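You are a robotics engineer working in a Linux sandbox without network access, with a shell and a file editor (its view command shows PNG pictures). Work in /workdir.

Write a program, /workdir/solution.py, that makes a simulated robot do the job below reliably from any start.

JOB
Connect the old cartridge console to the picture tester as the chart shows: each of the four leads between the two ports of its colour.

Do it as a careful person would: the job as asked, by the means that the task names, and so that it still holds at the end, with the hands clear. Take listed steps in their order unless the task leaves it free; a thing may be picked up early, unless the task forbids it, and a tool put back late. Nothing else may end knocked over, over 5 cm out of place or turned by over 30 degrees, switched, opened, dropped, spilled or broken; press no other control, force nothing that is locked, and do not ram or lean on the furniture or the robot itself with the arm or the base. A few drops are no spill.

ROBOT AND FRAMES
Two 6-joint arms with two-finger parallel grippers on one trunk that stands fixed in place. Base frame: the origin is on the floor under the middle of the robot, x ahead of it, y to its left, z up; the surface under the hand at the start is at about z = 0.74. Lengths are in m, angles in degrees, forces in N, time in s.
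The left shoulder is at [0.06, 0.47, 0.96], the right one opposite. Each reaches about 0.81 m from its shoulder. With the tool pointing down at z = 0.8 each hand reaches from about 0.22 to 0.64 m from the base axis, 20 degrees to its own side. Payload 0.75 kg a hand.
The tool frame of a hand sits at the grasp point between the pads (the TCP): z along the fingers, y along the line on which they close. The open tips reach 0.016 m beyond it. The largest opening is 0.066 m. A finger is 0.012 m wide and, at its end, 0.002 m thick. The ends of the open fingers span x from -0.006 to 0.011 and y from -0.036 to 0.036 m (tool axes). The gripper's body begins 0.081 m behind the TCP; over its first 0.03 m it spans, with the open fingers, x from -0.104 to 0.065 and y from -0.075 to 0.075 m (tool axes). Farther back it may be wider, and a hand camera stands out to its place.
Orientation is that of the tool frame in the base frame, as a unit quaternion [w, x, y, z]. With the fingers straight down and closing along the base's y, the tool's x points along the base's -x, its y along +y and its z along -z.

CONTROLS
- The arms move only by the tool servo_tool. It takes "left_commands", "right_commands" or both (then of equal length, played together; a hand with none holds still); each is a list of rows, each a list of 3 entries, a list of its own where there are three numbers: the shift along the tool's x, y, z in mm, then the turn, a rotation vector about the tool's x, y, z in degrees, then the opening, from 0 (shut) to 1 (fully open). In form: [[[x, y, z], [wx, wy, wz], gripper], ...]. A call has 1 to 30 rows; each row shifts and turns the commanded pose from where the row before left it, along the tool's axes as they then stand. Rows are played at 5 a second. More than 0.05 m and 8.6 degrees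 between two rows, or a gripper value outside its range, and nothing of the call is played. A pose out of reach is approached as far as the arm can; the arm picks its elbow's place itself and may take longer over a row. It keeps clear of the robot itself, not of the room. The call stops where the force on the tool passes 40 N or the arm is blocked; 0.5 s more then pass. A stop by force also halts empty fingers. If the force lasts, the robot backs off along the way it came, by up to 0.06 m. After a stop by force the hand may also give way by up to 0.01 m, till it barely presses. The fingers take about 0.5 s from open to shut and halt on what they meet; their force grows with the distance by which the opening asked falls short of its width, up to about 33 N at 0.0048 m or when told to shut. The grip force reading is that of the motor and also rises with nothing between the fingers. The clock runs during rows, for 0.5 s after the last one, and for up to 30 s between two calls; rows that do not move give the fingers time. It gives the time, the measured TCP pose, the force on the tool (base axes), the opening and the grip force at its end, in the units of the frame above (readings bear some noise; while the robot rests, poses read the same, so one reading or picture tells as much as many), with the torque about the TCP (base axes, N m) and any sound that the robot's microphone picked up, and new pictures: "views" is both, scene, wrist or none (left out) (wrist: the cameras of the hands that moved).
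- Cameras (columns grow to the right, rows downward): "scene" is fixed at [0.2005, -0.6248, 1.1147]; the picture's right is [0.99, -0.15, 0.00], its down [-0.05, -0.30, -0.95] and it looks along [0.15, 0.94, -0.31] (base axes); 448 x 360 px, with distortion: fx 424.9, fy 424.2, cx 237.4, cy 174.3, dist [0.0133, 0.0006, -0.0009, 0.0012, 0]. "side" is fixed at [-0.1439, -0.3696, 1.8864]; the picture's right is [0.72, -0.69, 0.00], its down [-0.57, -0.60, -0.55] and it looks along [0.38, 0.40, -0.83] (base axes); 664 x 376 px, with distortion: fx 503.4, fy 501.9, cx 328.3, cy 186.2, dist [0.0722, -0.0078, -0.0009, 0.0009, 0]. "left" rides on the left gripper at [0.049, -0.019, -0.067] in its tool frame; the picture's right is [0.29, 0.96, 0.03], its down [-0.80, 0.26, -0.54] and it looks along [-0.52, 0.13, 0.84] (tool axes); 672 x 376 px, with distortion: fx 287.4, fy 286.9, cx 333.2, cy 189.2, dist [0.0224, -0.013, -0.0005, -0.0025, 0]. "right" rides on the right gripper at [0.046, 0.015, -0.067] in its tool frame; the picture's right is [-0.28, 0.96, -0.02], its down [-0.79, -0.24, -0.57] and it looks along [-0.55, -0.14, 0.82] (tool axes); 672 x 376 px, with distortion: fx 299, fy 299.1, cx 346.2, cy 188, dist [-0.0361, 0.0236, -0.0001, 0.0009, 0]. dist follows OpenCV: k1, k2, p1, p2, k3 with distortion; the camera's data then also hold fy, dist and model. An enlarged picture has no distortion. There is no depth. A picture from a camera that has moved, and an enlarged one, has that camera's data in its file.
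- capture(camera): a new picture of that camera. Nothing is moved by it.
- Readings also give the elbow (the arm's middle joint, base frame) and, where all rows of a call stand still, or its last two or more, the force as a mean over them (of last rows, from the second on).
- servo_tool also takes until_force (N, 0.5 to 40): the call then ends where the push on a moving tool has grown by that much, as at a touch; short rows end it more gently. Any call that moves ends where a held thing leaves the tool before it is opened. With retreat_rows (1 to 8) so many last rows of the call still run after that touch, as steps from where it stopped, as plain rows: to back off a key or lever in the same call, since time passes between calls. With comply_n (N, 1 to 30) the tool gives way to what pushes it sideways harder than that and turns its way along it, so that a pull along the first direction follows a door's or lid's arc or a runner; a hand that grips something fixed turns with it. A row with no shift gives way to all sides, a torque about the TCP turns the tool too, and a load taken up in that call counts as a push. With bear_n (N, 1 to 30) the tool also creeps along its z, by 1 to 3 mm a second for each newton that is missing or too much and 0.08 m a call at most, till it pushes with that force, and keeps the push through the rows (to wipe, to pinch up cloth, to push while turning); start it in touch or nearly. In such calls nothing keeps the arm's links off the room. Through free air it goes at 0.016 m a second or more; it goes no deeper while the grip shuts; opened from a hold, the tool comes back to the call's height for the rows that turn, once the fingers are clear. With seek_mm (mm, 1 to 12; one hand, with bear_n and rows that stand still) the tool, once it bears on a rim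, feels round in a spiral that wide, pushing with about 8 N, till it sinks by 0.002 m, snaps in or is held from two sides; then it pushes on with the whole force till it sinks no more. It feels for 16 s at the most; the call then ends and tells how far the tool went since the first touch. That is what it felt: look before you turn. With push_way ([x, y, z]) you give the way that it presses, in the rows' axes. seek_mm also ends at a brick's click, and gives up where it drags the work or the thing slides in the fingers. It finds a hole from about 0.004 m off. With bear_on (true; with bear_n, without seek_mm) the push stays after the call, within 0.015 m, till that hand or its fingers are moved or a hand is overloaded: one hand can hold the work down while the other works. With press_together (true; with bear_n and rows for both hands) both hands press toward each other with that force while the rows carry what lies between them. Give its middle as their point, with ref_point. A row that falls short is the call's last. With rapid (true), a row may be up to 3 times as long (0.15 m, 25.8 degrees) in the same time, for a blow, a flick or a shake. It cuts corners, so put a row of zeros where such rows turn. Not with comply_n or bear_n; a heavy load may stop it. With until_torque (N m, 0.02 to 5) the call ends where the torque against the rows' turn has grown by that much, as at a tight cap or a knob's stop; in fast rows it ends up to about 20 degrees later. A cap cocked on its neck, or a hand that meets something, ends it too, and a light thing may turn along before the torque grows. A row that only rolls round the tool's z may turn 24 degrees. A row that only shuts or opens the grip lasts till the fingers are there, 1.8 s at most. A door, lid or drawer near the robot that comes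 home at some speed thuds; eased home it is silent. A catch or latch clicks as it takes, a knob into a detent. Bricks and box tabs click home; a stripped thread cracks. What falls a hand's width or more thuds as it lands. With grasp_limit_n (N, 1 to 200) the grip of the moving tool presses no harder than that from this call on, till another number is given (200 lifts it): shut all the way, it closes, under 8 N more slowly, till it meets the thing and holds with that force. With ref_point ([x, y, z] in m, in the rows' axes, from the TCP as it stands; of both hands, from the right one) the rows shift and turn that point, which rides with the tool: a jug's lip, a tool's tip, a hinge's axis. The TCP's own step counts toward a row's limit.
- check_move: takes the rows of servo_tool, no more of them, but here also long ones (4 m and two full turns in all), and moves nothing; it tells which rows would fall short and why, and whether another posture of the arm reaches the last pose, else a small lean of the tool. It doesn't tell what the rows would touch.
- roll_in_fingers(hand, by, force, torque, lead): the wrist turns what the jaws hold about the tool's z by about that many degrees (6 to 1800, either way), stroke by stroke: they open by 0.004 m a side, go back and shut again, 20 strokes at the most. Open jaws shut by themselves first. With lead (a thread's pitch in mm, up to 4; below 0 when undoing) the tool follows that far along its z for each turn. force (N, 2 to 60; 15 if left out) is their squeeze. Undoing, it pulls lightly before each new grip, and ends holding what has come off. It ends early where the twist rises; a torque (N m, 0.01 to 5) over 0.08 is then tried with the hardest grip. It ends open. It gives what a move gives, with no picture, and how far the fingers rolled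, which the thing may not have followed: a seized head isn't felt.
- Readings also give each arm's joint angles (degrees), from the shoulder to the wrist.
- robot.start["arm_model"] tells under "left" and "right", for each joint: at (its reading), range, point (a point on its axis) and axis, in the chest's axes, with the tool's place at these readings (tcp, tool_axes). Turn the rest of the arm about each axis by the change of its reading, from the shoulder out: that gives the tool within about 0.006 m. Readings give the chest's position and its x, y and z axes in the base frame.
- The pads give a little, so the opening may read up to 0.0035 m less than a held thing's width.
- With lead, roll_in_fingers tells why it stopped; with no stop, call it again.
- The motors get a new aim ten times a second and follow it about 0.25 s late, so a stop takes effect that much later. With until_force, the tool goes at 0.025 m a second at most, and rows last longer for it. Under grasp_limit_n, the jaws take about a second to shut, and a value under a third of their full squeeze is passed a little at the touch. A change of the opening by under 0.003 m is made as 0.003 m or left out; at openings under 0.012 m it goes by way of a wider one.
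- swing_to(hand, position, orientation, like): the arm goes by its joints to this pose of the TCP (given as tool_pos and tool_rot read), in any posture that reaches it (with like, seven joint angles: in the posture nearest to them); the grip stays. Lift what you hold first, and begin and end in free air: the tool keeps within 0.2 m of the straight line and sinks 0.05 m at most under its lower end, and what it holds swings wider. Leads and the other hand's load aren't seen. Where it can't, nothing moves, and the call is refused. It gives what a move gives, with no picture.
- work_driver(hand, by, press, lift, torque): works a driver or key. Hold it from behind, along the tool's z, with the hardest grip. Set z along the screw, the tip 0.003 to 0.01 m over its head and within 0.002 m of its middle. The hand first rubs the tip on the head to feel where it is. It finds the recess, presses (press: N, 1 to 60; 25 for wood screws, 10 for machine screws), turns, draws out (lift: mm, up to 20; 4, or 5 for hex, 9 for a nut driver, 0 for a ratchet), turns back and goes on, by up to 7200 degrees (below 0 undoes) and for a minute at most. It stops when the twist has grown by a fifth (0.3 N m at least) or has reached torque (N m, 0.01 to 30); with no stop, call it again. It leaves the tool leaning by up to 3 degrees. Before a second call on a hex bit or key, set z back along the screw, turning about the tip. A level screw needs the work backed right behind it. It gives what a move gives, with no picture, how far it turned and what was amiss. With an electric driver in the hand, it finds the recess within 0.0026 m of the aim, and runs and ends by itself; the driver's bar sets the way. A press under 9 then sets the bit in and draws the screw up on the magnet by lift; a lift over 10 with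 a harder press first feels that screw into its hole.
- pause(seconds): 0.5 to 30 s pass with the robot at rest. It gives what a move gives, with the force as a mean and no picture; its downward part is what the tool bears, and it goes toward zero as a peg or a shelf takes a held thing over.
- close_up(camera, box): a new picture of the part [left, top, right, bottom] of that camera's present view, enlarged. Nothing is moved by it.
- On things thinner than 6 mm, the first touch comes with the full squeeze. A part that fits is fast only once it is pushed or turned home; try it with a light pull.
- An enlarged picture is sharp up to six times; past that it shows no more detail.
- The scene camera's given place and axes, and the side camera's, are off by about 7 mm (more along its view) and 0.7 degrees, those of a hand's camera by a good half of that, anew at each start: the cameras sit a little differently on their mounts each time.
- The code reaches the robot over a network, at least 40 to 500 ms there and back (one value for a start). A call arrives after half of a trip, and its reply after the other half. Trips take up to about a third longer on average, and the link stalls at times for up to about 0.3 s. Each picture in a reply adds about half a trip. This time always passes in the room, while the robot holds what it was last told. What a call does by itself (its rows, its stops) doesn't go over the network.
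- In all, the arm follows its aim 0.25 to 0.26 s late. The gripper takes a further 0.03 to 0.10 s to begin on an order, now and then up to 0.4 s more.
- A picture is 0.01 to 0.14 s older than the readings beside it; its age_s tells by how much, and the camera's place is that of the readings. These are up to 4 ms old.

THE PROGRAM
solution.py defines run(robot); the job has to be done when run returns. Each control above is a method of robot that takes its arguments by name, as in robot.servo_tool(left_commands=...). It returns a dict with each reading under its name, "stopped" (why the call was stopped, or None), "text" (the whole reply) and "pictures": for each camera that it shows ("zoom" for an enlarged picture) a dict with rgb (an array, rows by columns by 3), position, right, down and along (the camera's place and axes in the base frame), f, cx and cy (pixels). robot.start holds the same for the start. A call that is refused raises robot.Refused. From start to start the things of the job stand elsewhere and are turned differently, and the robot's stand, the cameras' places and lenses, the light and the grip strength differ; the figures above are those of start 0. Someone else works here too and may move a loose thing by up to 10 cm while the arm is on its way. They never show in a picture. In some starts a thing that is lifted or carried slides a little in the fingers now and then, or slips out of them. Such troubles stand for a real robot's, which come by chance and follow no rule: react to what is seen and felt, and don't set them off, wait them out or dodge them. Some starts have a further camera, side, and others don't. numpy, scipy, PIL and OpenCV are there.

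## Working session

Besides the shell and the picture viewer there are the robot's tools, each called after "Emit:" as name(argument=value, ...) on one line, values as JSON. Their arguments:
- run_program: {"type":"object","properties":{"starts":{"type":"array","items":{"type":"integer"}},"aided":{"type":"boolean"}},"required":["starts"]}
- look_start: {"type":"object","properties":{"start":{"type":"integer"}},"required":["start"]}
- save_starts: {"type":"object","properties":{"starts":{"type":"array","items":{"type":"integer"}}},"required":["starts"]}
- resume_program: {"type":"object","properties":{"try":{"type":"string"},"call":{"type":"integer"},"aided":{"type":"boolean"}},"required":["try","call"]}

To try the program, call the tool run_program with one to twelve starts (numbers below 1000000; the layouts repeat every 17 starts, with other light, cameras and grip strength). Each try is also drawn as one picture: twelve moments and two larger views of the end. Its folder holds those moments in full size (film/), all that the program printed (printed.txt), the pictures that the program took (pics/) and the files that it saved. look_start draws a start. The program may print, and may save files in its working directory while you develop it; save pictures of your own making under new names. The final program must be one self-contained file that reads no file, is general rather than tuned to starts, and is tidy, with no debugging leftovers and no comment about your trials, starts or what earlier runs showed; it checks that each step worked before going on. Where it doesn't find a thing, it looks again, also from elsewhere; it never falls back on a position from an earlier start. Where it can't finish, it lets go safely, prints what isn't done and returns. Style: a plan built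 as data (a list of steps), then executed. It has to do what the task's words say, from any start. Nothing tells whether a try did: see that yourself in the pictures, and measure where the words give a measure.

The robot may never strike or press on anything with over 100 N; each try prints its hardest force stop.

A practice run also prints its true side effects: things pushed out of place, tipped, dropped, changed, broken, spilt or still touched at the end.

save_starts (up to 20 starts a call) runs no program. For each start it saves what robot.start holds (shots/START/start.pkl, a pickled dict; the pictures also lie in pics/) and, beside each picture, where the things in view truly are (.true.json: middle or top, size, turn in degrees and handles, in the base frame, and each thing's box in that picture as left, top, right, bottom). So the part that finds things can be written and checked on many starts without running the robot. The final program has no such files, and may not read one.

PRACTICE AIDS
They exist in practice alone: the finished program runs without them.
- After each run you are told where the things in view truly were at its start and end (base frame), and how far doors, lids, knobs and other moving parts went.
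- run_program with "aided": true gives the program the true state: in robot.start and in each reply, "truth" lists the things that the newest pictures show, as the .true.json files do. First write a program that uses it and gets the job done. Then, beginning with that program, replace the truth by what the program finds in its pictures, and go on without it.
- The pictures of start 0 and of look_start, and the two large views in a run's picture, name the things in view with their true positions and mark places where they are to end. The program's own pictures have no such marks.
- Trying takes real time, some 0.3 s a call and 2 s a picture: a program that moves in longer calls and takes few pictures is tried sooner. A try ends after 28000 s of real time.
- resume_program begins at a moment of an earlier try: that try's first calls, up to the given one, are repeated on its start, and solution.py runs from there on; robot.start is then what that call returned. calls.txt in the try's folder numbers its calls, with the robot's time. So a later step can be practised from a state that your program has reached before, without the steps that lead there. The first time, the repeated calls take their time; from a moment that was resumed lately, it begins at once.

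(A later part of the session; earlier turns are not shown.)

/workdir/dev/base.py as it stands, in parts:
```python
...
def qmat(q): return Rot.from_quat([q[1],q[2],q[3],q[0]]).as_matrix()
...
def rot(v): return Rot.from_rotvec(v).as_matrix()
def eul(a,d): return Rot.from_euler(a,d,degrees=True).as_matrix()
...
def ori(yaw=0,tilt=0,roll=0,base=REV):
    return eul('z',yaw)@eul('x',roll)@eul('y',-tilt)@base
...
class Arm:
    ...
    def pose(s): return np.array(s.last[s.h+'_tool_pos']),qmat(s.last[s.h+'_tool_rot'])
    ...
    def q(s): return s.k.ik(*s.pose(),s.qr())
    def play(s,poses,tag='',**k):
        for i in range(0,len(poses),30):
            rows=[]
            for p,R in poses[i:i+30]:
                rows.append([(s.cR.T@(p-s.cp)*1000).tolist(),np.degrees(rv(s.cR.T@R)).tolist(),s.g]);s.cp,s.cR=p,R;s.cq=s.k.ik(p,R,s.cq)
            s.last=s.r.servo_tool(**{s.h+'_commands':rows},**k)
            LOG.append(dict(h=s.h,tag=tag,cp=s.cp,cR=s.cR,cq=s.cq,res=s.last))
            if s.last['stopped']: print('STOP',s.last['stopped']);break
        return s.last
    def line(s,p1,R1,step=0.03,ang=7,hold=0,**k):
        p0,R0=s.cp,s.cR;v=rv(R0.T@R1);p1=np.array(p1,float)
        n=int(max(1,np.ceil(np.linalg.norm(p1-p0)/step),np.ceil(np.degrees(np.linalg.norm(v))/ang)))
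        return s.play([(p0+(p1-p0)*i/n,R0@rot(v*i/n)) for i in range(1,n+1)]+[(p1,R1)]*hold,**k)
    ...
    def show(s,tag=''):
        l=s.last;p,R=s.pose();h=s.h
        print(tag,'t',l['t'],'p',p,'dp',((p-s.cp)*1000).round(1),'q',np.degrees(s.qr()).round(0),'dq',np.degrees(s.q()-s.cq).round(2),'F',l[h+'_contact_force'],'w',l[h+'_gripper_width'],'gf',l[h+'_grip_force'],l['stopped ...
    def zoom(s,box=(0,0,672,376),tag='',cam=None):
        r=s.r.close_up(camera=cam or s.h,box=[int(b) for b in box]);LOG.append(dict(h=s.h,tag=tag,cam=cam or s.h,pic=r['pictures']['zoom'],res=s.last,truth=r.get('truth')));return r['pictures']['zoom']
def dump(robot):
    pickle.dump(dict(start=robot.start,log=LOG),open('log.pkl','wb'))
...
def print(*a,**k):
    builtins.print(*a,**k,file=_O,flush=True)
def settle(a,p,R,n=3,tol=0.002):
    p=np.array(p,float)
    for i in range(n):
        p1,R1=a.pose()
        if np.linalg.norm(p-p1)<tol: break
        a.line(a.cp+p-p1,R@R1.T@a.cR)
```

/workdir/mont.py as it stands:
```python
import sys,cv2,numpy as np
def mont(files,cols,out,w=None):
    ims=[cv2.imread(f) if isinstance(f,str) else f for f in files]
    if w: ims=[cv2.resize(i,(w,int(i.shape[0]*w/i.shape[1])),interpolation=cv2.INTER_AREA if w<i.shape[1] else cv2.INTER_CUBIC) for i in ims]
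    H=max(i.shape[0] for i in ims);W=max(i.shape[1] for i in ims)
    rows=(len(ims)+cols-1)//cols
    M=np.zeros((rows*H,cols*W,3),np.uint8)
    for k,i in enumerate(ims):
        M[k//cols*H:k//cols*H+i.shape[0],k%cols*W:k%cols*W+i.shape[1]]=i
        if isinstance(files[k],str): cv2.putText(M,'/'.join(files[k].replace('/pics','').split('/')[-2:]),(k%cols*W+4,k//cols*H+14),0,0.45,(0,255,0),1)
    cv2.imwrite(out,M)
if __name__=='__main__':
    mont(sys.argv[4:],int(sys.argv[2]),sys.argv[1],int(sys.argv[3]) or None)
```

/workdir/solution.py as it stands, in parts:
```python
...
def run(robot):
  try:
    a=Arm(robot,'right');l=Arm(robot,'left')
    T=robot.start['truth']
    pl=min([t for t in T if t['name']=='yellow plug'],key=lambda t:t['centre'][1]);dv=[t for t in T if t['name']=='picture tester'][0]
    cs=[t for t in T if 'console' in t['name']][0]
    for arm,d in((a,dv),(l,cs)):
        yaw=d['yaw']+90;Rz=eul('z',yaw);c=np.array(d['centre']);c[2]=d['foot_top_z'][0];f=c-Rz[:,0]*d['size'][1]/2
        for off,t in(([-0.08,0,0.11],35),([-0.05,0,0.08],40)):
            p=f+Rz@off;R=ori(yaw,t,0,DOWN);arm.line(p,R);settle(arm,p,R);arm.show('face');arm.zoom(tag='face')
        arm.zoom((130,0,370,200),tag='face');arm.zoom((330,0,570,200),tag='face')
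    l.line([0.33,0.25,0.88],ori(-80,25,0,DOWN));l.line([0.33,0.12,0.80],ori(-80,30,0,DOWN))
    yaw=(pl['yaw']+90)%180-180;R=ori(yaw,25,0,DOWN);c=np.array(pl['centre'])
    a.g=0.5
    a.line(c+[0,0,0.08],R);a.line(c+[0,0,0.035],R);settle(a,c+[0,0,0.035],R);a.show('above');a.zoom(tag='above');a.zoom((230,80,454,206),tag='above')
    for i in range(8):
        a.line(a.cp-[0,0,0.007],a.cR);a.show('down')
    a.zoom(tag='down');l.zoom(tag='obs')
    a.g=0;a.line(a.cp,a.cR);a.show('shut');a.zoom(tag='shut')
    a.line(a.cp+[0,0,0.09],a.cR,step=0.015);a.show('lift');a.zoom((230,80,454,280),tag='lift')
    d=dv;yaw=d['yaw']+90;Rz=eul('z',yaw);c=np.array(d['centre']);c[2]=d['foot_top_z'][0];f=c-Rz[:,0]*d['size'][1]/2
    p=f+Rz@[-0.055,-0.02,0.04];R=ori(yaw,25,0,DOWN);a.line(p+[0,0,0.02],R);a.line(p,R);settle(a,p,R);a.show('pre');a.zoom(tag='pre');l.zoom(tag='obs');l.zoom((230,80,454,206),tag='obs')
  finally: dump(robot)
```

Emit:
run_program(starts=[0], aided=true)

```text
start 0: the program ran to its end; ended at 40 s after 46 calls; force stops 2, the hardest at 53 N; side effects: av console is still touched; av video tester plug is still touched; picture: runs/005_start0/film.png
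truly, at the start (base frame, m): red lead middle [0.257, 0.157, 0.742]; red plug middle [0.259, 0.441, 0.745], turned 0.0 degrees; red plug middle [0.255, -0.126, 0.745], turned 0.0 degrees; black lead middle [0.322, 0.216, 0.742]; black plug middle [0.345, 0.488, 0.745], turned 18.0 degrees; black plug middle [0.297, -0.063, 0.745], turned -6.0 degrees; yellow lead middle [0.331, 0.152, 0.743]; yellow plug middle [0.328, 0.435, 0.745], turned 0.0 degrees; yellow plug middle [0.334, -0.131, 0.745], turned 1.0 degrees; white lead middle [0.381, 0.189, 0.742]; white plug middle [0.391, 0.472, 0.745], turned -2.0 degrees; white plug middle [0.371, -0.095, 0.745], turned -2.0 degrees; picture tester middle [0.465, -0.009, 0.782], turned -83.0 degrees; old cartridge console middle [0.465, 0.316, 0.786], turned -82.0 degrees; wiring chart middle [0.663, 0.103, 0.881], turned -91.0 degrees
truly, at the end (base frame, m): red lead middle [0.257, 0.157, 0.742]; red plug middle [0.259, 0.441, 0.745], turned 0.0 degrees; red plug middle [0.255, -0.126, 0.745], turned 0.0 degrees; black lead middle [0.322, 0.216, 0.742]; black plug middle [0.345, 0.488, 0.745], turned 18.0 degrees; black plug middle [0.297, -0.063, 0.745], turned -6.0 degrees; yellow lead middle [0.315, 0.148, 0.745]; yellow plug middle [0.328, 0.423, 0.745], turned 2.0 degrees; yellow plug middle [0.361, -0.041, 0.763], turned 108.0 degrees; white lead middle [0.381, 0.189, 0.742]; white plug middle [0.391, 0.472, 0.745], turned -2.0 degrees; white plug middle [0.371, -0.095, 0.745], turned -2.0 degrees; picture tester middle [0.465, -0.009, 0.782], turned -83.0 degrees; old cartridge console middle [0.465, 0.315, 0.786], turned -81.0 degrees; wiring chart middle [0.663, 0.103, 0.881], turned -91.0 degrees
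```

```bash
cd /workdir; d=$(ls -d runs/* | tail -1); cut -c1-200 $d/out.txt; f=($d/pics/*zoom.png); python3 mont.py v/a.png 2 0 ${f[@]:0:8};  python3 mont.py v/b.png 3 0 ${f[@]:8}
```

```text
face t 2.6 p [ 0.334  -0.0243  0.8503] dp [-0.8  1.9  9.4] q [ 70.  32.  92. -44.  47.  91.] dq [ 0.17 -1.05 -0.07  0.25  0.36 -0.02] F [-0.6, 0.5, 1.6] w 0.0659 gf 0.0 
face t 4.7 p [ 0.3658 -0.0215  0.8196] dp [ 0.4 -3.3  2.2] q [ 68.  38.  90. -54.  44.  99.] dq [-0.14 -0.58  0.64 -0.05  0.11  0.34] F [-0.7, -3.7, 2.1] w 0.0659 gf 0.0 
face t 8.3 p [0.3351 0.298  0.8488] dp [ 4.4 -1.2  2.9] q [ 50.   3. 142. -66.  32. 114.] dq [-0.21  0.08 -0.6  -0.59  0.39  0.94] F [1.3, -0.9, 1.8] w 0.0659 gf 0.1 
face t 10.6 p [0.3658 0.3009 0.8203] dp [-1.1 -0.5  1.5] q [ 46.  12. 141. -89.  32. 135.] dq [ 0.35 -0.3   0.15  0.25  0.29 -0.15] F [-0.4, 1.6, 1.2] w 0.0659 gf 0.1 
STOP stopped in row 6 (left hand): the force on the tool passed its limit at 53 N (the readings are from after the stop); the commanded pose is now the measured one
above t 21.6 p [ 0.3347 -0.1318  0.7786] dp [-0.3 -2.9  3.5] q [ 57.  46.  79. -14.  78. 152.] dq [-0.35 -0.99  1.05  0.4  -0.35  0.12] F [-2.1, -3.7, 0.2] w 0.0329 gf 0.1 
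down t 23.0 p [ 0.3347 -0.1322  0.7736] dp [-0.3 -3.3  5.5] q [ 57.  46.  78. -14.  78. 152.] dq [-0.37 -1.02  0.78  0.41  0.32  0.07] F [-1.5, -3.7, 0.3] w 0.0329 gf 0.1 
down t 23.8 p [ 0.3343 -0.1321  0.7658] dp [-0.7 -3.2  4.7] q [ 57.  47.  78. -14.  77. 152.] dq [-0.36 -0.99  0.89  0.49  0.14 -0.08] F [-2.1, -2.9, 1.8] w 0.0329 gf 0.0 
down t 24.6 p [ 0.3344 -0.1321  0.7609] dp [-0.6 -3.2  6.8] q [ 57.  48.  78. -14.  76. 152.] dq [-0.39 -1.22  0.87  0.55  0.4   0.12] F [-2.1, -4.3, 5.9] w 0.0329 gf 0.0 
down t 25.5 p [ 0.3348 -0.1319  0.7607] dp [-0.2 -3.  13.6] q [ 57.  48.  78. -14.  76. 153.] dq [-0.29 -2.04  1.02  0.3   1.    0.51] F [-6.6, -8.1, 17.0] w 0.0321 gf 0.1 
down t 26.3 p [ 0.335  -0.1318  0.7606] dp [-0.  -2.9 20.5] q [ 57.  48.  78. -14.  76. 153.] dq [-0.21 -2.9   1.21  0.12  1.62  0.52] F [-11.9, -13.5, 29.7] w 0.0321 gf 0.0 
STOP stopped in row 1 (right hand): the force on the tool passed its limit at 40 N (the readings are from after the stop); the commanded pose is now the measured one
down t 27.4 p [ 0.3343 -0.1317  0.7607] dp [-0.7 -2.8 27.6] q [ 57.  48.  78. -14.  76. 153.] dq [-0.11 -3.75  1.37  0.14  2.45  0.44] F [-0.2, 0.2, 4.9] w 0.0327 gf 0.1 stopped in row 1 (right hand):
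down t 28.2 p [ 0.3343 -0.1317  0.7607] dp [-0.7 -2.8 34.6] q [ 57.  48.  78. -14.  76. 154.] dq [-0.11 -4.69  1.69  0.19  3.    0.53] F [-2.9, -2.9, 8.5] w 0.0327 gf 0.1 
down t 29.1 p [ 0.3344 -0.1316  0.7607] dp [-0.6 -2.7 41.6] q [ 57.  48.  78. -14.  76. 154.] dq [-0.12 -5.59  1.92  0.24  3.64  0.35] F [-6.7, -6.8, 20.0] w 0.0327 gf 0.0 
shut t 30.5 p [ 0.3339 -0.1308  0.7606] dp [-1.1 -1.9 41.5] q [ 58.  48.  78. -15.  76. 153.] dq [ 0.02 -5.61  1.95  0.19  3.51  0.18] F [-7.1, -6.4, 19.6] w 0.0097 gf 32.7 
lift t 32.5 p [ 0.3304 -0.1359  0.8262] dp [-4.6 -7.  17.1] q [ 58.  41.  78. -14.  84. 152.] dq [ 0.01 -2.21  0.94  0.09  2.65  0.95] F [-1.2, -1.2, -2.5] w 0.0097 gf 33.4 
pre t 39.8 p [ 0.3616 -0.0435  0.7768] dp [ 3.4 -4.  27.2] q [ 62.  40.  89. -32.  40.  78.] dq [-0.38 -3.59  0.71  1.31  2.57 -1.1 ] F [0.7, 1.1, -0.7] w 0.0097 gf 33.3 
```

View /workdir/v/a.png

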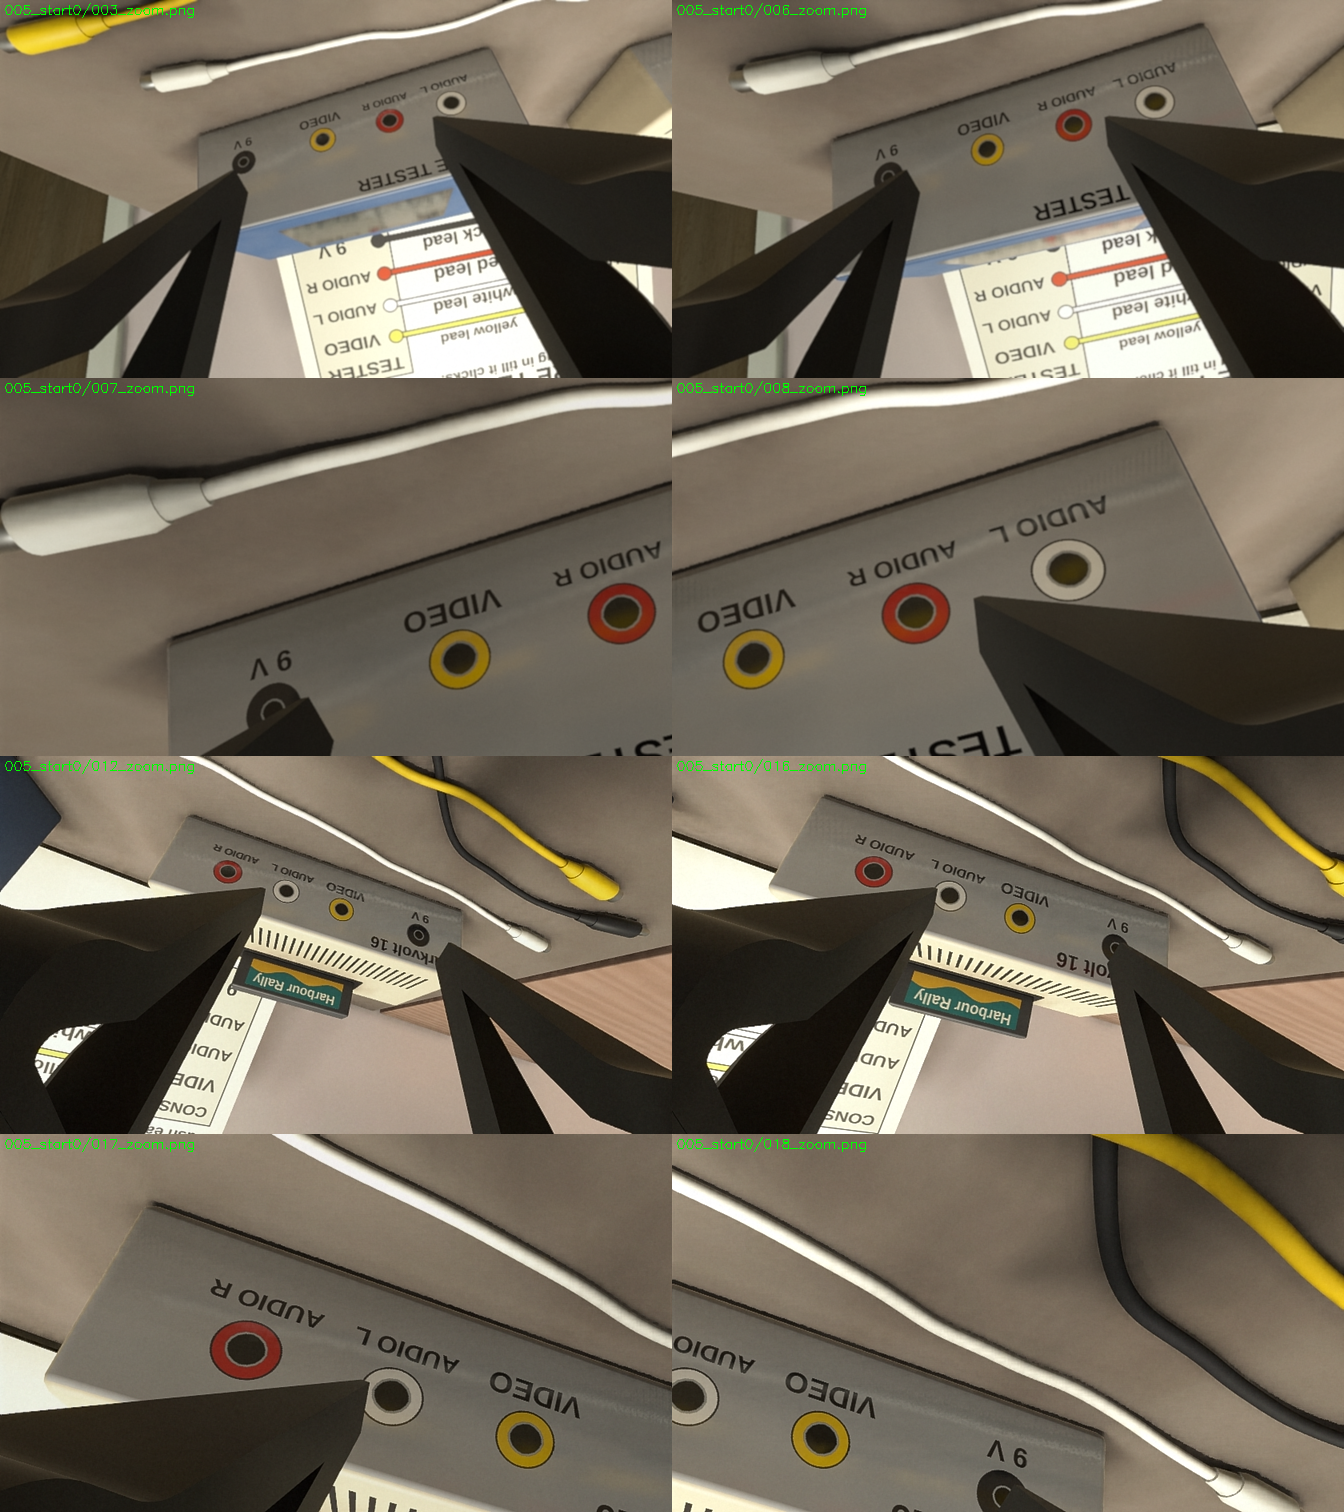

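View /workdir/v/b.png

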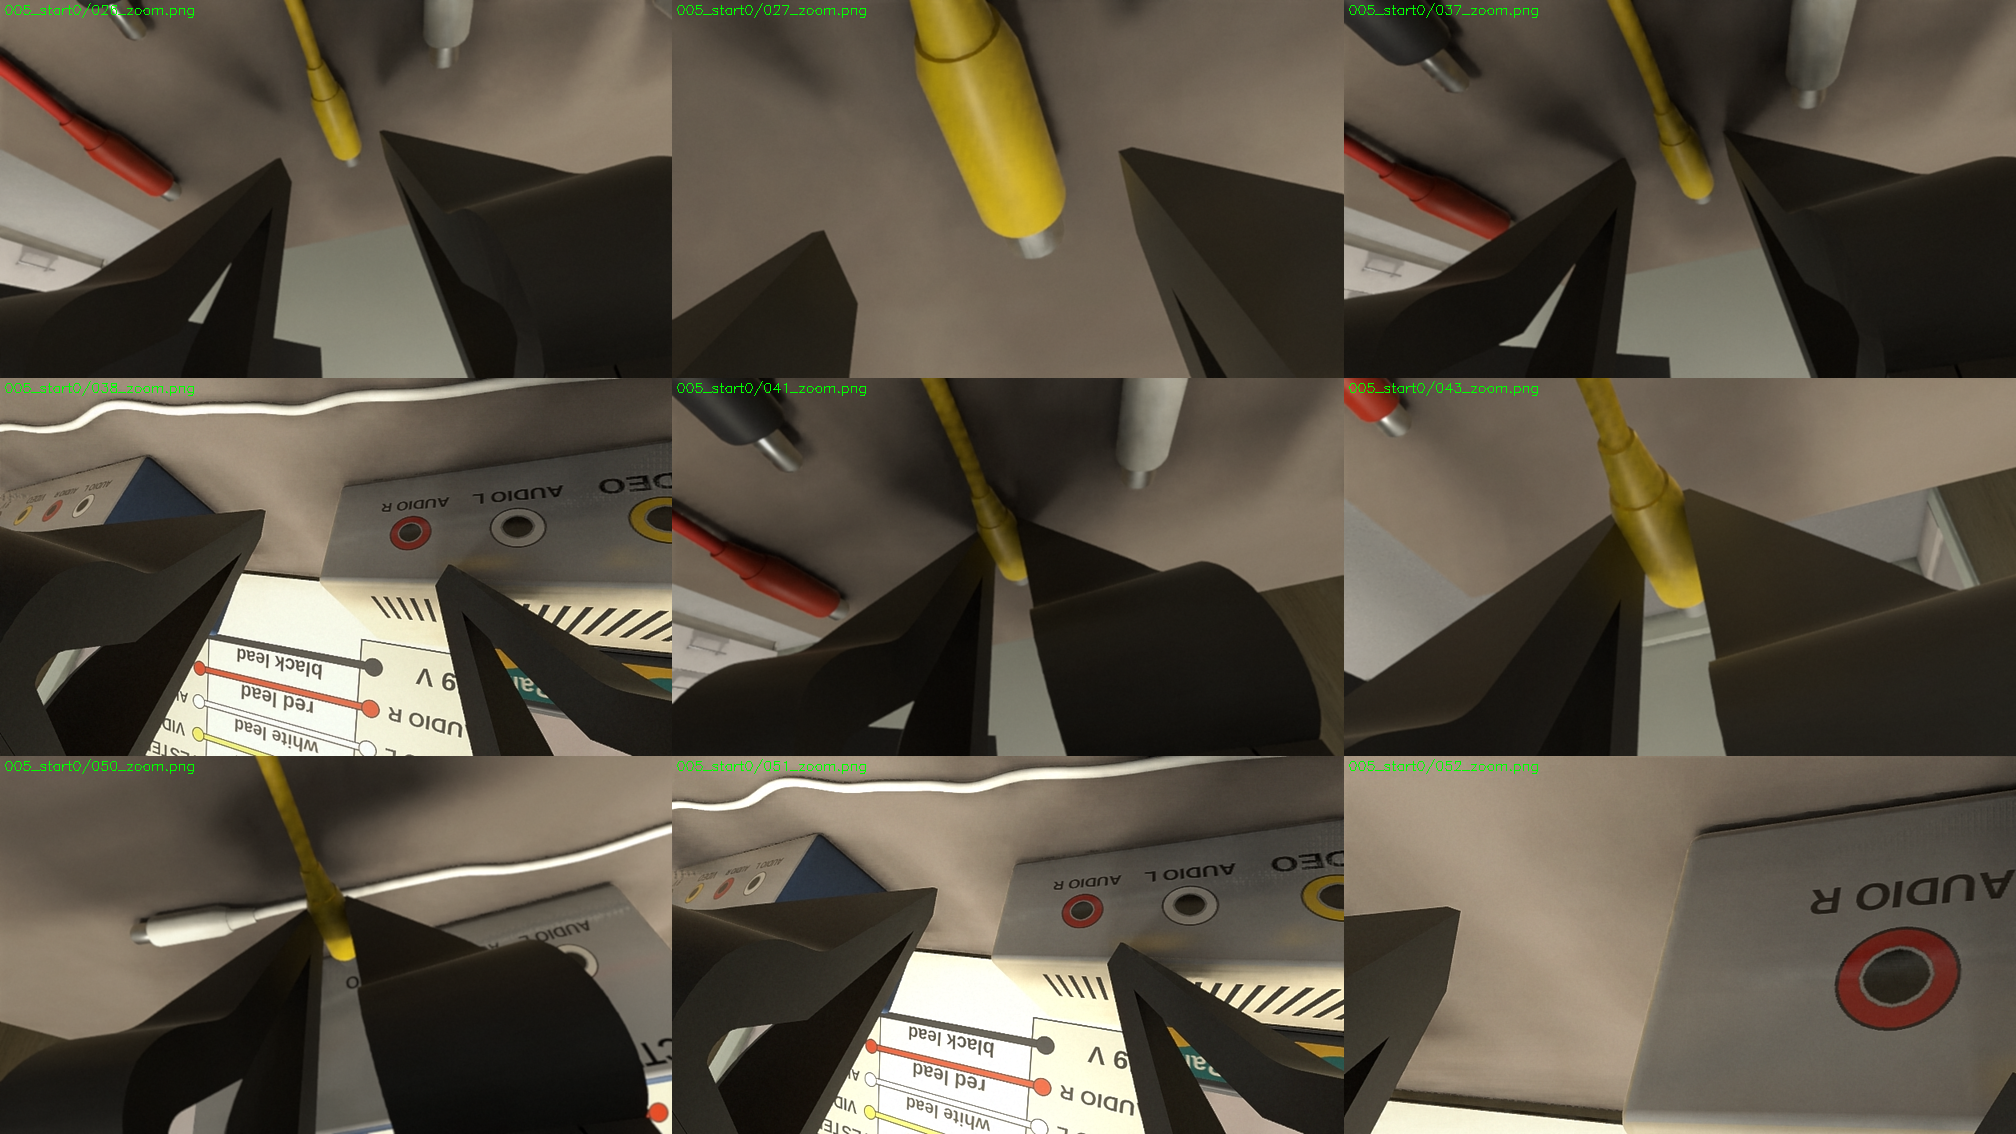

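```bash
cd /workdir; cat > an2.py <<'E'
exec(open('dev/base.py').read())
from scipy.optimize import least_squares
from scipy.ndimage import map_coordinates
for s in range(17):
    st=pickle.load(open(f'shots/{s}/start.pkl','rb'));o=[]
    for h in('left','right'):
        P=st['pictures'][h];R=qmat(st[h+'_tool_rot']);o+=[(R.T@(P['position']-st[h+'_tool_pos'])*1000).round(0),(R.T@P['along']).round(2),P['f']]
    print(s,*o)
D=pickle.load(open('runs/005_start0/log.pkl','rb'))
E=[e for e in D['log'] if e['tag']=='face' and 'pic' in e]
def fit(es,seeds,corners,c,yaw):
    pts=[]
    for k,i,x,y,rx in seeds:
        P=es[k]['pic'];g=P['rgb'].astype(float).max(2);a=np.linspace(0,2*np.pi,90,endpoint=False);rr=np.arange(rx*0.7,rx*1.2,0.1)
        pr=map_coordinates(g,[y+np.outer(np.sin(a),rr),x+np.outer(np.cos(a),rr)],order=3)
        j=pr.argmin(1) if i<3 else np.gradient(pr,axis=1).argmax(1)
        xy=np.c_[x+np.cos(a)*rr[j],y+np.sin(a)*rr[j]];pts.append((k,i,xy))
    Rz=eul('z',yaw);o=np.array(c)-Rz[:,0]*0.0515
    def onface(x,k,xy):
        P=es[k]['pic'];d=x[:6] if k else x[6:12]
        R=rot(d[:3])@np.c_[P['right'],P['down'],P['along']];t=Rz.T@(P['position']+d[3:]-o)
        r=np.c_[(xy[:,0]-P['cx'])/P['f'],(xy[:,1]-P['cy'])/P['f'],np.ones(len(xy))]@(Rz.T@R).T
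        return (t+r*(-t[0]/r[:,:1]))[:,1:]*1000
    def res(x):
        o=[np.linalg.norm(onface(x,k,xy)-[x[12+i],x[16]],axis=1)-x[17+(i==3)] for k,i,xy in pts]
        o+=[(onface(x,k,np.array([[a,b]],float))[0]-[u,0])*3 for k,a,b,u in corners]
        return np.concatenate(o)
    r=least_squares(res,np.r_[np.zeros(12),0,0,0,0,30,8,8],x_scale='jac');r=least_squares(res,r.x,loss='cauchy',f_scale=0.1,x_scale='jac')
    x=r.x;print('rot',np.degrees(x[:3]),x[3:6]*1000,'|',np.degrees(x[6:9]),x[9:12]*1000,'\n ports',x[12:16],'v',x[16],'r',x[17:],np.median(abs(r.fun)),r.fun[-2*len(corners):]/3)
fit(E[:4],[(0,0,451,103,15),(0,1,389,121,14),(0,2,322,139,13),(0,3,243,162,12),(2,2,459,280,30),(2,1,621,235,33),(3,2,81,280,30),(3,1,243,235,33),(3,0,396,191,35)],[(2,168,262,-107.5),(3,492,47,107.5),(0,198,134,-107.5),(0,489,48,107.5)],[.465,-.009,.74],7)
fit(E[4:],[(0,0,228,115,13),(0,1,286,135,13),(0,2,341,153,12),(0,3,418,179,12),(2,0,246,215,34),(2,2,525,304,29),(3,2,149,304,29)],[(2,151,72,-107.5),(3,434,301,107.5),(0,190,60,-107.5),(0,462,156,107.5)],[.465,.316,.74],8)
E
python3 an2.py
```

```text
0 [ 50. -20. -69.] [-0.53  0.13  0.84] 287.4 [ 46.  15. -68.] [-0.55 -0.14  0.82] 299.0
1 [ 56. -20. -73.] [-0.56  0.16  0.81] 318.7 [ 55.  15. -73.] [-0.61 -0.18  0.77] 320.5
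2 [ 52. -17. -74.] [-0.58  0.12  0.81] 278.4 [ 53.  15. -69.] [-0.52 -0.1   0.85] 342.4
3 [ 47. -17. -69.] [-0.53  0.15  0.84] 279.2 [ 55.  15. -70.] [-0.6  -0.13  0.79] 295.6
4 [ 53. -13. -70.] [-0.59  0.18  0.78] 323.3 [ 48.  11. -72.] [-0.58 -0.22  0.79] 340.5
5 [ 47. -20. -70.] [-0.55  0.08  0.83] 271.5 [ 49.  10. -71.] [-0.55 -0.14  0.82] 284.5
6 [ 50. -18. -71.] [-0.61  0.12  0.78] 337.4 [ 51.  18. -68.] [-0.54 -0.11  0.83] 313.9
7 [ 53. -10. -71.] [-0.63  0.19  0.75] 335.6 [ 51.  13. -67.] [-0.53 -0.14  0.84] 327.5
8 [ 48. -15. -72.] [-0.56  0.21  0.8 ] 287.0 [ 51.  12. -72.] [-0.6  -0.12  0.79] 337.3
9 [ 47.  -8. -69.] [-0.56  0.08  0.82] 328.8 [ 49.   8. -70.] [-0.57 -0.19  0.8 ] 332.9
10 [ 56. -19. -73.] [-0.6   0.2   0.78] 352.3 [ 51.  12. -73.] [-0.63 -0.14  0.77] 306.7
11 [ 58. -16. -74.] [-0.62  0.11  0.78] 307.8 [ 50.  10. -70.] [-0.62 -0.21  0.76] 272.2
12 [ 53. -14. -67.] [-0.63  0.16  0.76] 322.3 [ 53.   8. -68.] [-0.58 -0.14  0.8 ] 333.3
13 [ 45. -17. -68.] [-0.63  0.19  0.76] 303.7 [ 49.  12. -68.] [-0.56 -0.21  0.8 ] 285.3
14 [ 52. -18. -70.] [-0.6   0.21  0.77] 313.9 [ 55.  19. -73.] [-0.6  -0.2   0.77] 284.1
15 [ 48. -20. -69.] [-0.63  0.09  0.77] 317.4 [ 58.  10. -72.] [-0.52 -0.14  0.84] 311.8
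16 [ 51. -19. -73.] [-0.64  0.15  0.75] 356.8 [ 46.  12. -68.] [-0.57 -0.15  0.81] 309.0
rot [-0.217   1.8245  0.0852] [ 115.1828  106.6224 -101.7999] | [-0.0415 -0.3759 -0.2366] [ 144.6828  110.3224 -139.7999] 
 ports [50.514  50.5139 50.5139 50.3198] v 7.726339238900385 r [57.5074 57.6997] 3.908146581466099e-06 [214.9999  -0.      -0.       0.     214.9999  -0.      -0.       0.    ]
rot [-1.7547  1.6131  1.8127] [-11.6818   2.199    3.5219] | [-2.3822  1.2277  0.8565] [-12.0339   4.3081   4.6224] 
 ports [-68.6554 -28.017   12.315   72.2886] v 33.36398121231681 r [8.8949 8.9951] 0.0503191096073623 [ 0.0105 -0.1808  2.1068 -1.2574 -0.0094  0.0044 -0.0013  0.4405]
```

```bash
cd /workdir; sed -i 's/^for s in range(17)/for s in range(0)/; s/def fit(es,seeds,corners,c,yaw)/def fit(es,seeds,corners,c,yaw,u0)/; s/np.zeros(12),0,0,0,0,30/np.zeros(12),u0,30/; s/\.74\],7)/.74],7,[68,28,-12,-72])/; s/\.74\],8)/.74],8,[-68,-28,12,72])/' an2.py; python3 an2.py
python3 - <<'E'
s=open('/workdir/dev/base.py').read()
s=s.replace("""            if s.last['stopped']: print('STOP',s.last['stopped']);break
""","""            x={k:v for k,v in s.last.items() if k not in s.r.start and 'allow' not in k and 'mean' not in k}
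            if x: print('EXTRA',x)
            if s.last['stopped'] or 'out of reach' in s.last['text']:
                print('STOP',s.last['stopped']);s.cp,s.cR=s.pose();s.cq=s.q();break
""")
open('/workdir/dev/base.py','w').write(s)
E
cat > dev/e5.py <<'E'
def plug(a,col):
    return min([t for t in a.last['truth'] if t['name']==col+' plug'],key=lambda t:t['centre'][1])
def pick(a,col,tilt,base):
    pl=plug(a,col);yaw=(pl['yaw']+90)%180-180;R=ori(yaw,tilt,0,base);c=np.array(pl['centre']);d=eul('z',yaw)[:,0]
    a.g=0.4
    c=c-R@[0.002,0,0.01]+0.000*d
    a.line(c+[0,0,0.15],R);a.line(c+[0,0,0.03],R);settle(a,c+[0,0,0.03],R);a.show('above');a.zoom(tag='above')
    a.line(a.cp-[0,0,0.05],a.cR,step=0.004,until_force=10);a.show('down')
    a.zoom(tag='down')
    a.g=0;a.line(a.cp,a.cR);a.show('shut');a.zoom(tag='shut')
    a.line(a.cp+[0,0,0.07],a.cR,step=0.015);a.show('lift');print(plug(a,col))
def run(robot):
  try:
    a=Arm(robot,'right');l=Arm(robot,'left');col='yellow'
    pick(a,col,35,REV)
    def frame():
        d=[t for t in a.last['truth'] if t['name']=='picture tester'][0]
        yaw=d['yaw']+90;Rz=eul('z',yaw);c=np.array(d['centre']);c[2]=d['foot_top_z'][0];return c-Rz[:,0]*d['size'][1]/2+Rz@[0,-0.012,0.033],Rz,yaw
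    port,Rz,yaw=frame()
    def rel():
        t=plug(a,col);return Rz.T@(t['centre']-port)
    def rep(tag):
        t=plug(a,col);a.show(tag);print('      plug',(rel()*1000).round(1),t['yaw']-yaw,t['tilt'],'dev',((frame()[0]-port)*1000).round(1))
    R=ori(yaw,35,0,REV);p=port+Rz@[-0.06,0,0.015]
    a.line(p+[0,0,0.02],R);a.line(p,R);settle(a,p,R);rep('pre');a.zoom(tag='pre')
    e=(plug(a,col)['yaw']-yaw)%180-90
    a.line(a.cp,eul('z',-e)@a.cR)
    for i in range(8):
        e=[-0.030,0,0]-rel()
        if np.linalg.norm(e[1:])<0.0008 and abs(e[0])<0.003: break
        a.line(a.cp+Rz@e*0.8,a.cR);rep('al')
    a.zoom(tag='pre');a.zoom((230,20,454,146),tag='pre')
    for i in range(14):
        a.line(a.cp+Rz@[0.003,0,0],a.cR);rep('push')
        if i%4==3: a.zoom((230,20,454,146),tag='push')
        if a.last['stopped']:break
  finally: dump(robot)
E
cat dev/base.py dev/e5.py > solution.py
```

```text
rot [  3.2134 -25.7228   0.9074] [ 115.1832  106.6227 -101.8   ] | [  3.1057 -27.8867  -0.7122] [ 144.6833  110.3227 -139.8001] 
 ports [107.5001 107.5002 107.5003 107.5004] v -5.67910177769073e-05 r [0. 0.] 2.1629767699012534e-06 [215.0004   0.       0.       0.     215.0004   0.       0.      -0.    ]
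rot [-1.7547  1.6131  1.8127] [-11.6818   2.199    3.5219] | [-2.3822  1.2277  0.8565] [-12.0339   4.3081   4.6224] 
 ports [-68.6554 -28.017   12.315   72.2886] v 33.36398122197551 r [8.8949 8.9951] 0.050319108901621945 [ 0.0105 -0.1808  2.1068 -1.2574 -0.0094  0.0044 -0.0013  0.4405]
```

Emit:
run_program(starts=[1], aided=true)

```text
start 1: the program ran to its end; ended at 31 s after 35 calls; force stops 0; side effects: av video tester plug is still touched; picture: runs/006_start1/film.png
truly, at the start (base frame, m): red lead middle [0.337, 0.176, 0.748]; red plug middle [0.361, 0.457, 0.75], turned -6.0 degrees; red plug middle [0.308, -0.104, 0.75], turned -5.0 degrees; black lead middle [0.334, 0.035, 0.748]; black plug middle [0.38, 0.313, 0.75], turned -19.0 degrees; black plug middle [0.307, -0.247, 0.75], turned -5.0 degrees; yellow lead middle [0.406, 0.172, 0.747]; yellow plug middle [0.426, 0.455, 0.75], turned -4.0 degrees; yellow plug middle [0.387, -0.111, 0.75], turned -4.0 degrees; white lead middle [0.454, 0.149, 0.747]; white plug middle [0.485, 0.431, 0.75], turned -6.0 degrees; white plug middle [0.423, -0.133, 0.75], turned -6.0 degrees; picture tester middle [0.535, -0.07, 0.786], turned -89.0 degrees; old cartridge console middle [0.546, 0.247, 0.791], turned -87.0 degrees
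truly, at the end (base frame, m): red lead middle [0.337, 0.176, 0.748]; red plug middle [0.361, 0.457, 0.75], turned -6.0 degrees; red plug middle [0.308, -0.104, 0.75], turned -5.0 degrees; black lead middle [0.334, 0.035, 0.748]; black plug middle [0.38, 0.313, 0.75], turned -19.0 degrees; black plug middle [0.307, -0.247, 0.75], turned -5.0 degrees; yellow lead middle [0.401, 0.155, 0.748]; yellow plug middle [0.425, 0.435, 0.75], turned -4.0 degrees; yellow plug middle [0.464, -0.07, 0.768], turned 133.0 degrees; white lead middle [0.454, 0.149, 0.747]; white plug middle [0.485, 0.431, 0.75], turned -6.0 degrees; white plug middle [0.423, -0.133, 0.75], turned -6.0 degrees; picture tester middle [0.539, -0.068, 0.786], turned -90.0 degrees; wiring chart middle [0.728, 0.09, 0.888], turned -92.0 degrees; old cartridge console middle [0.546, 0.247, 0.791], turned -87.0 degrees; video board leaflet middle [0.593, -0.136, 0.536], turned -2.0 degrees
```

```bash
cd /workdir; d=$(ls -d runs/* | tail -1); sed 's/ q \[[^]]*\]//; s/  */ /g' $d/out.txt | cut -c1-250; f=($d/pics/*zoom.png); python3 mont.py v/a.png 3 0 ${f[@]}
```

```text
above t 5.6 p [ 0.3884 -0.1024 0.7864] dp [2.4 2.8 5.7] dq [-0.06 -0.59 -0.32 0.06 -0.18 -0.37] F [1.0, 1.1, 0.2] w 0.026 gf 0.1 
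EXTRA {'stopped in row 8 (right hand)': "the force on the tool changed by as much as was asked; the commanded pose now lies on the row's line, as far along as the tool got"}
STOP stopped in row 8 (right hand): the force on the tool changed by as much as was asked; the commanded pose now lies on the row's line, as far along as the tool got
down t 8.0 p [ 0.387 -0.1045 0.7641] dp [0. 0. 0.] dq [0. 0. 0. 0. 0. 0.] F [-1.5, -3.0, 1.1] w 0.026 gf 0.2 stopped in row 8 (right hand): the force on the tool changed by as much as was asked; the commanded pose now lies on the row's line, as far a
shut t 9.2 p [ 0.3869 -0.1048 0.7643] dp [-0.1 -0.3 0.2] dq [ 0.01 0.04 -0.05 -0.08 0.15 -0.01] F [-3.8, -4.0, 1.0] w 0.0097 gf 32.8 
lift t 10.9 p [ 0.3839 -0.1075 0.8209] dp [ -3.1 -3. -13.2] dq [ 0.01 1.95 -0.65 0.17 0.73 -0.05] F [1.4, 0.4, -2.2] w 0.0097 gf 32.8 
{'name': 'yellow plug', 'centre': [0.377, -0.114, 0.807], 'size': [0.012, 0.012, 0.047], 'yaw': -3.0, 'tilt': 92, 'foot_top_z': [0.799, 0.816]}
pre t 16.0 p [ 0.4236 -0.0832 0.792 ] dp [-0.2 3.6 6.9] dq [ 0.15 -0.59 -0.64 1.41 0.58 -1.41] F [-0.5, 0.8, 2.7] w 0.0097 gf 33.2 
 plug [-59.8 -3.1 2. ] 87.0 90 dev [0. 0. 0.]
al t 17.7 p [ 0.4473 -0.084 0.7919] dp [-1. -1.7 3.6] dq [-0.09 -0.78 0.62 0.41 -0.06 -0.12] F [-1.3, -4.1, 0.5] w 0.0097 gf 33.2 
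 plug [-35.8 -4.5 2. ] 91.0 91 dev [0. 0. 0.]
al t 18.5 p [ 0.4509 -0.0787 0.7901] dp [-2. -0. 3.4] dq [ 0.07 -0.67 0.4 0.71 0.04 -0.49] F [-1.6, -2.9, -0.1] w 0.0097 gf 33.2 
 plug [-31.7 0.5 0. ] 91.0 91 dev [0. 0. 0.]
push t 19.7 p [ 0.4535 -0.0782 0.7894] dp [-2.4 0.4 2.7] dq [ 0.14 -0.56 0.37 0.64 0.04 -0.34] F [-2.7, -2.6, 1.4] w 0.0097 gf 33.3 
 plug [-28.7 1.4 0. ] 91.0 91 dev [0. 0. 0.]
push t 20.5 p [ 0.4565 -0.0785 0.7897] dp [-2.4 0.1 3. ] dq [ 0.1 -0.67 0.52 0.6 -0.09 -0.18] F [-2.1, -3.2, 0.2] w 0.0097 gf 33.0 
 plug [-25.7 1.3 0. ] 91.0 91 dev [0. 0. 0.]
push t 21.3 p [ 0.4584 -0.0781 0.7891] dp [-3.5 0.4 2.4] dq [ 0.23 -0.61 0.49 0.73 0.08 -0.21] F [-3.6, -3.6, 2.3] w 0.0097 gf 32.9 
 plug [-23.7 1.3 0. ] 91.0 91 dev [0. 0. 0.]
push t 22.3 p [ 0.4588 -0.0782 0.7893] dp [-6.1 0.3 2.6] dq [ 0.5 -0.83 0.9 0.5 0.26 0.36] F [-7.5, -6.7, 3.3] w 0.0097 gf 32.6 
 plug [-23.7 1.3 0. ] 90.0 91 dev [0. 0. 0.]
push t 23.2 p [ 0.4589 -0.0778 0.7891] dp [-9. 0.6 2.4] dq [ 0.76 -0.94 0.99 1.05 0.66 0.43] F [-12.9, -10.3, 7.8] w 0.0097 gf 33.0 
 plug [-23.7 2.3 0. ] 90.0 90 dev [0. 0. 0.]
push t 24.0 p [ 0.4592 -0.0771 0.7879] dp [-11.7 1.2 1.2] dq [ 1.02 -0.91 1.11 1.27 0.84 0.5 ] F [-14.5, -12.4, 7.7] w 0.0097 gf 33.4 
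 plug [-23.7 2.3 -1. ] 97.0 93 dev [0. 0. 0.]
push t 24.8 p [ 0.4592 -0.077 0.7871] dp [-14.7 1.3 0.4] dq [ 1.28 -1.07 1.59 1.1 0.81 1.1 ] F [-16.4, -12.7, 8.3] w 0.0099 gf 32.8 
 plug [-23.7 2.3 -2. ] 102.0 94 dev [0. 0. 0.]
push t 25.6 p [ 0.4593 -0.0765 0.7857] dp [-17.6 1.7 -1. ] dq [ 1.52 -1.05 1.72 1.48 1.02 1.14] F [-21.0, -16.0, 9.6] w 0.0099 gf 33.3 
 plug [-23.7 3.3 -4. ] 113.0 98 dev [0. 0. 0.]
push t 26.5 p [ 0.4596 -0.0732 0.784 ] dp [-20.3 5. -2.7] dq [ 1.92 -0.77 1.49 1.59 1.07 0.51] F [-19.3, -13.8, 8.0] w 0.0099 gf 33.3 
 plug [-23.6 6.3 -5. ] 120.0 99 dev [0. 0. 0.]
push t 27.4 p [ 0.4594 -0.0722 0.7835] dp [-23.5 5.9 -3.2] dq [ 2.23 -0.87 1.71 1.81 1.25 1.23] F [-24.3, -16.6, 9.9] w 0.0099 gf 32.7 
 plug [-23.6 7.3 -6. ] 119.0 99 dev [0. 0. 0.]
push t 28.2 p [ 0.4597 -0.0709 0.7823] dp [-26.2 7.2 -4.4] dq [ 2.47 -0.85 1.85 2.03 1.25 1.11] F [-25.5, -17.4, 9.7] w 0.0099 gf 33.0 
 plug [-23.6 8.3 -7. ] 120.0 100 dev [0. 0. 0.]
push t 29.0 p [ 0.4604 -0.0698 0.7804] dp [-28.5 8.2 -6.3] dq [ 2.75 -0.67 1.88 1.94 1.4 1.11] F [-23.8, -15.6, 8.6] w 0.0099 gf 32.6 
 plug [-22.5 10.3 -9. ] 127.0 102 dev [1. 0. 0.]
push t 29.9 p [ 0.4621 -0.0675 0.7793] dp [-29.8 10.5 -7.4] dq [ 2.99 -0.52 1.88 1.57 1.17 1.25] F [-22.9, -14.4, 6.5] w 0.0099 gf 32.9 
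 plug [-21.5 12.3 -10. ] 130.0 104 dev [2.8 1.9 0. ]
push t 30.7 p [ 0.4635 -0.0663 0.7785] dp [-31.4 11.6 -8.2] dq [ 3.15 -0.46 1.88 1.7 1.22 1.21] F [-25.0, -16.0, 5.1] w 0.0099 gf 32.3 
 plug [-19.5 13.2 -10. ] 132.0 104 dev [3.8 2.9 0. ]
```

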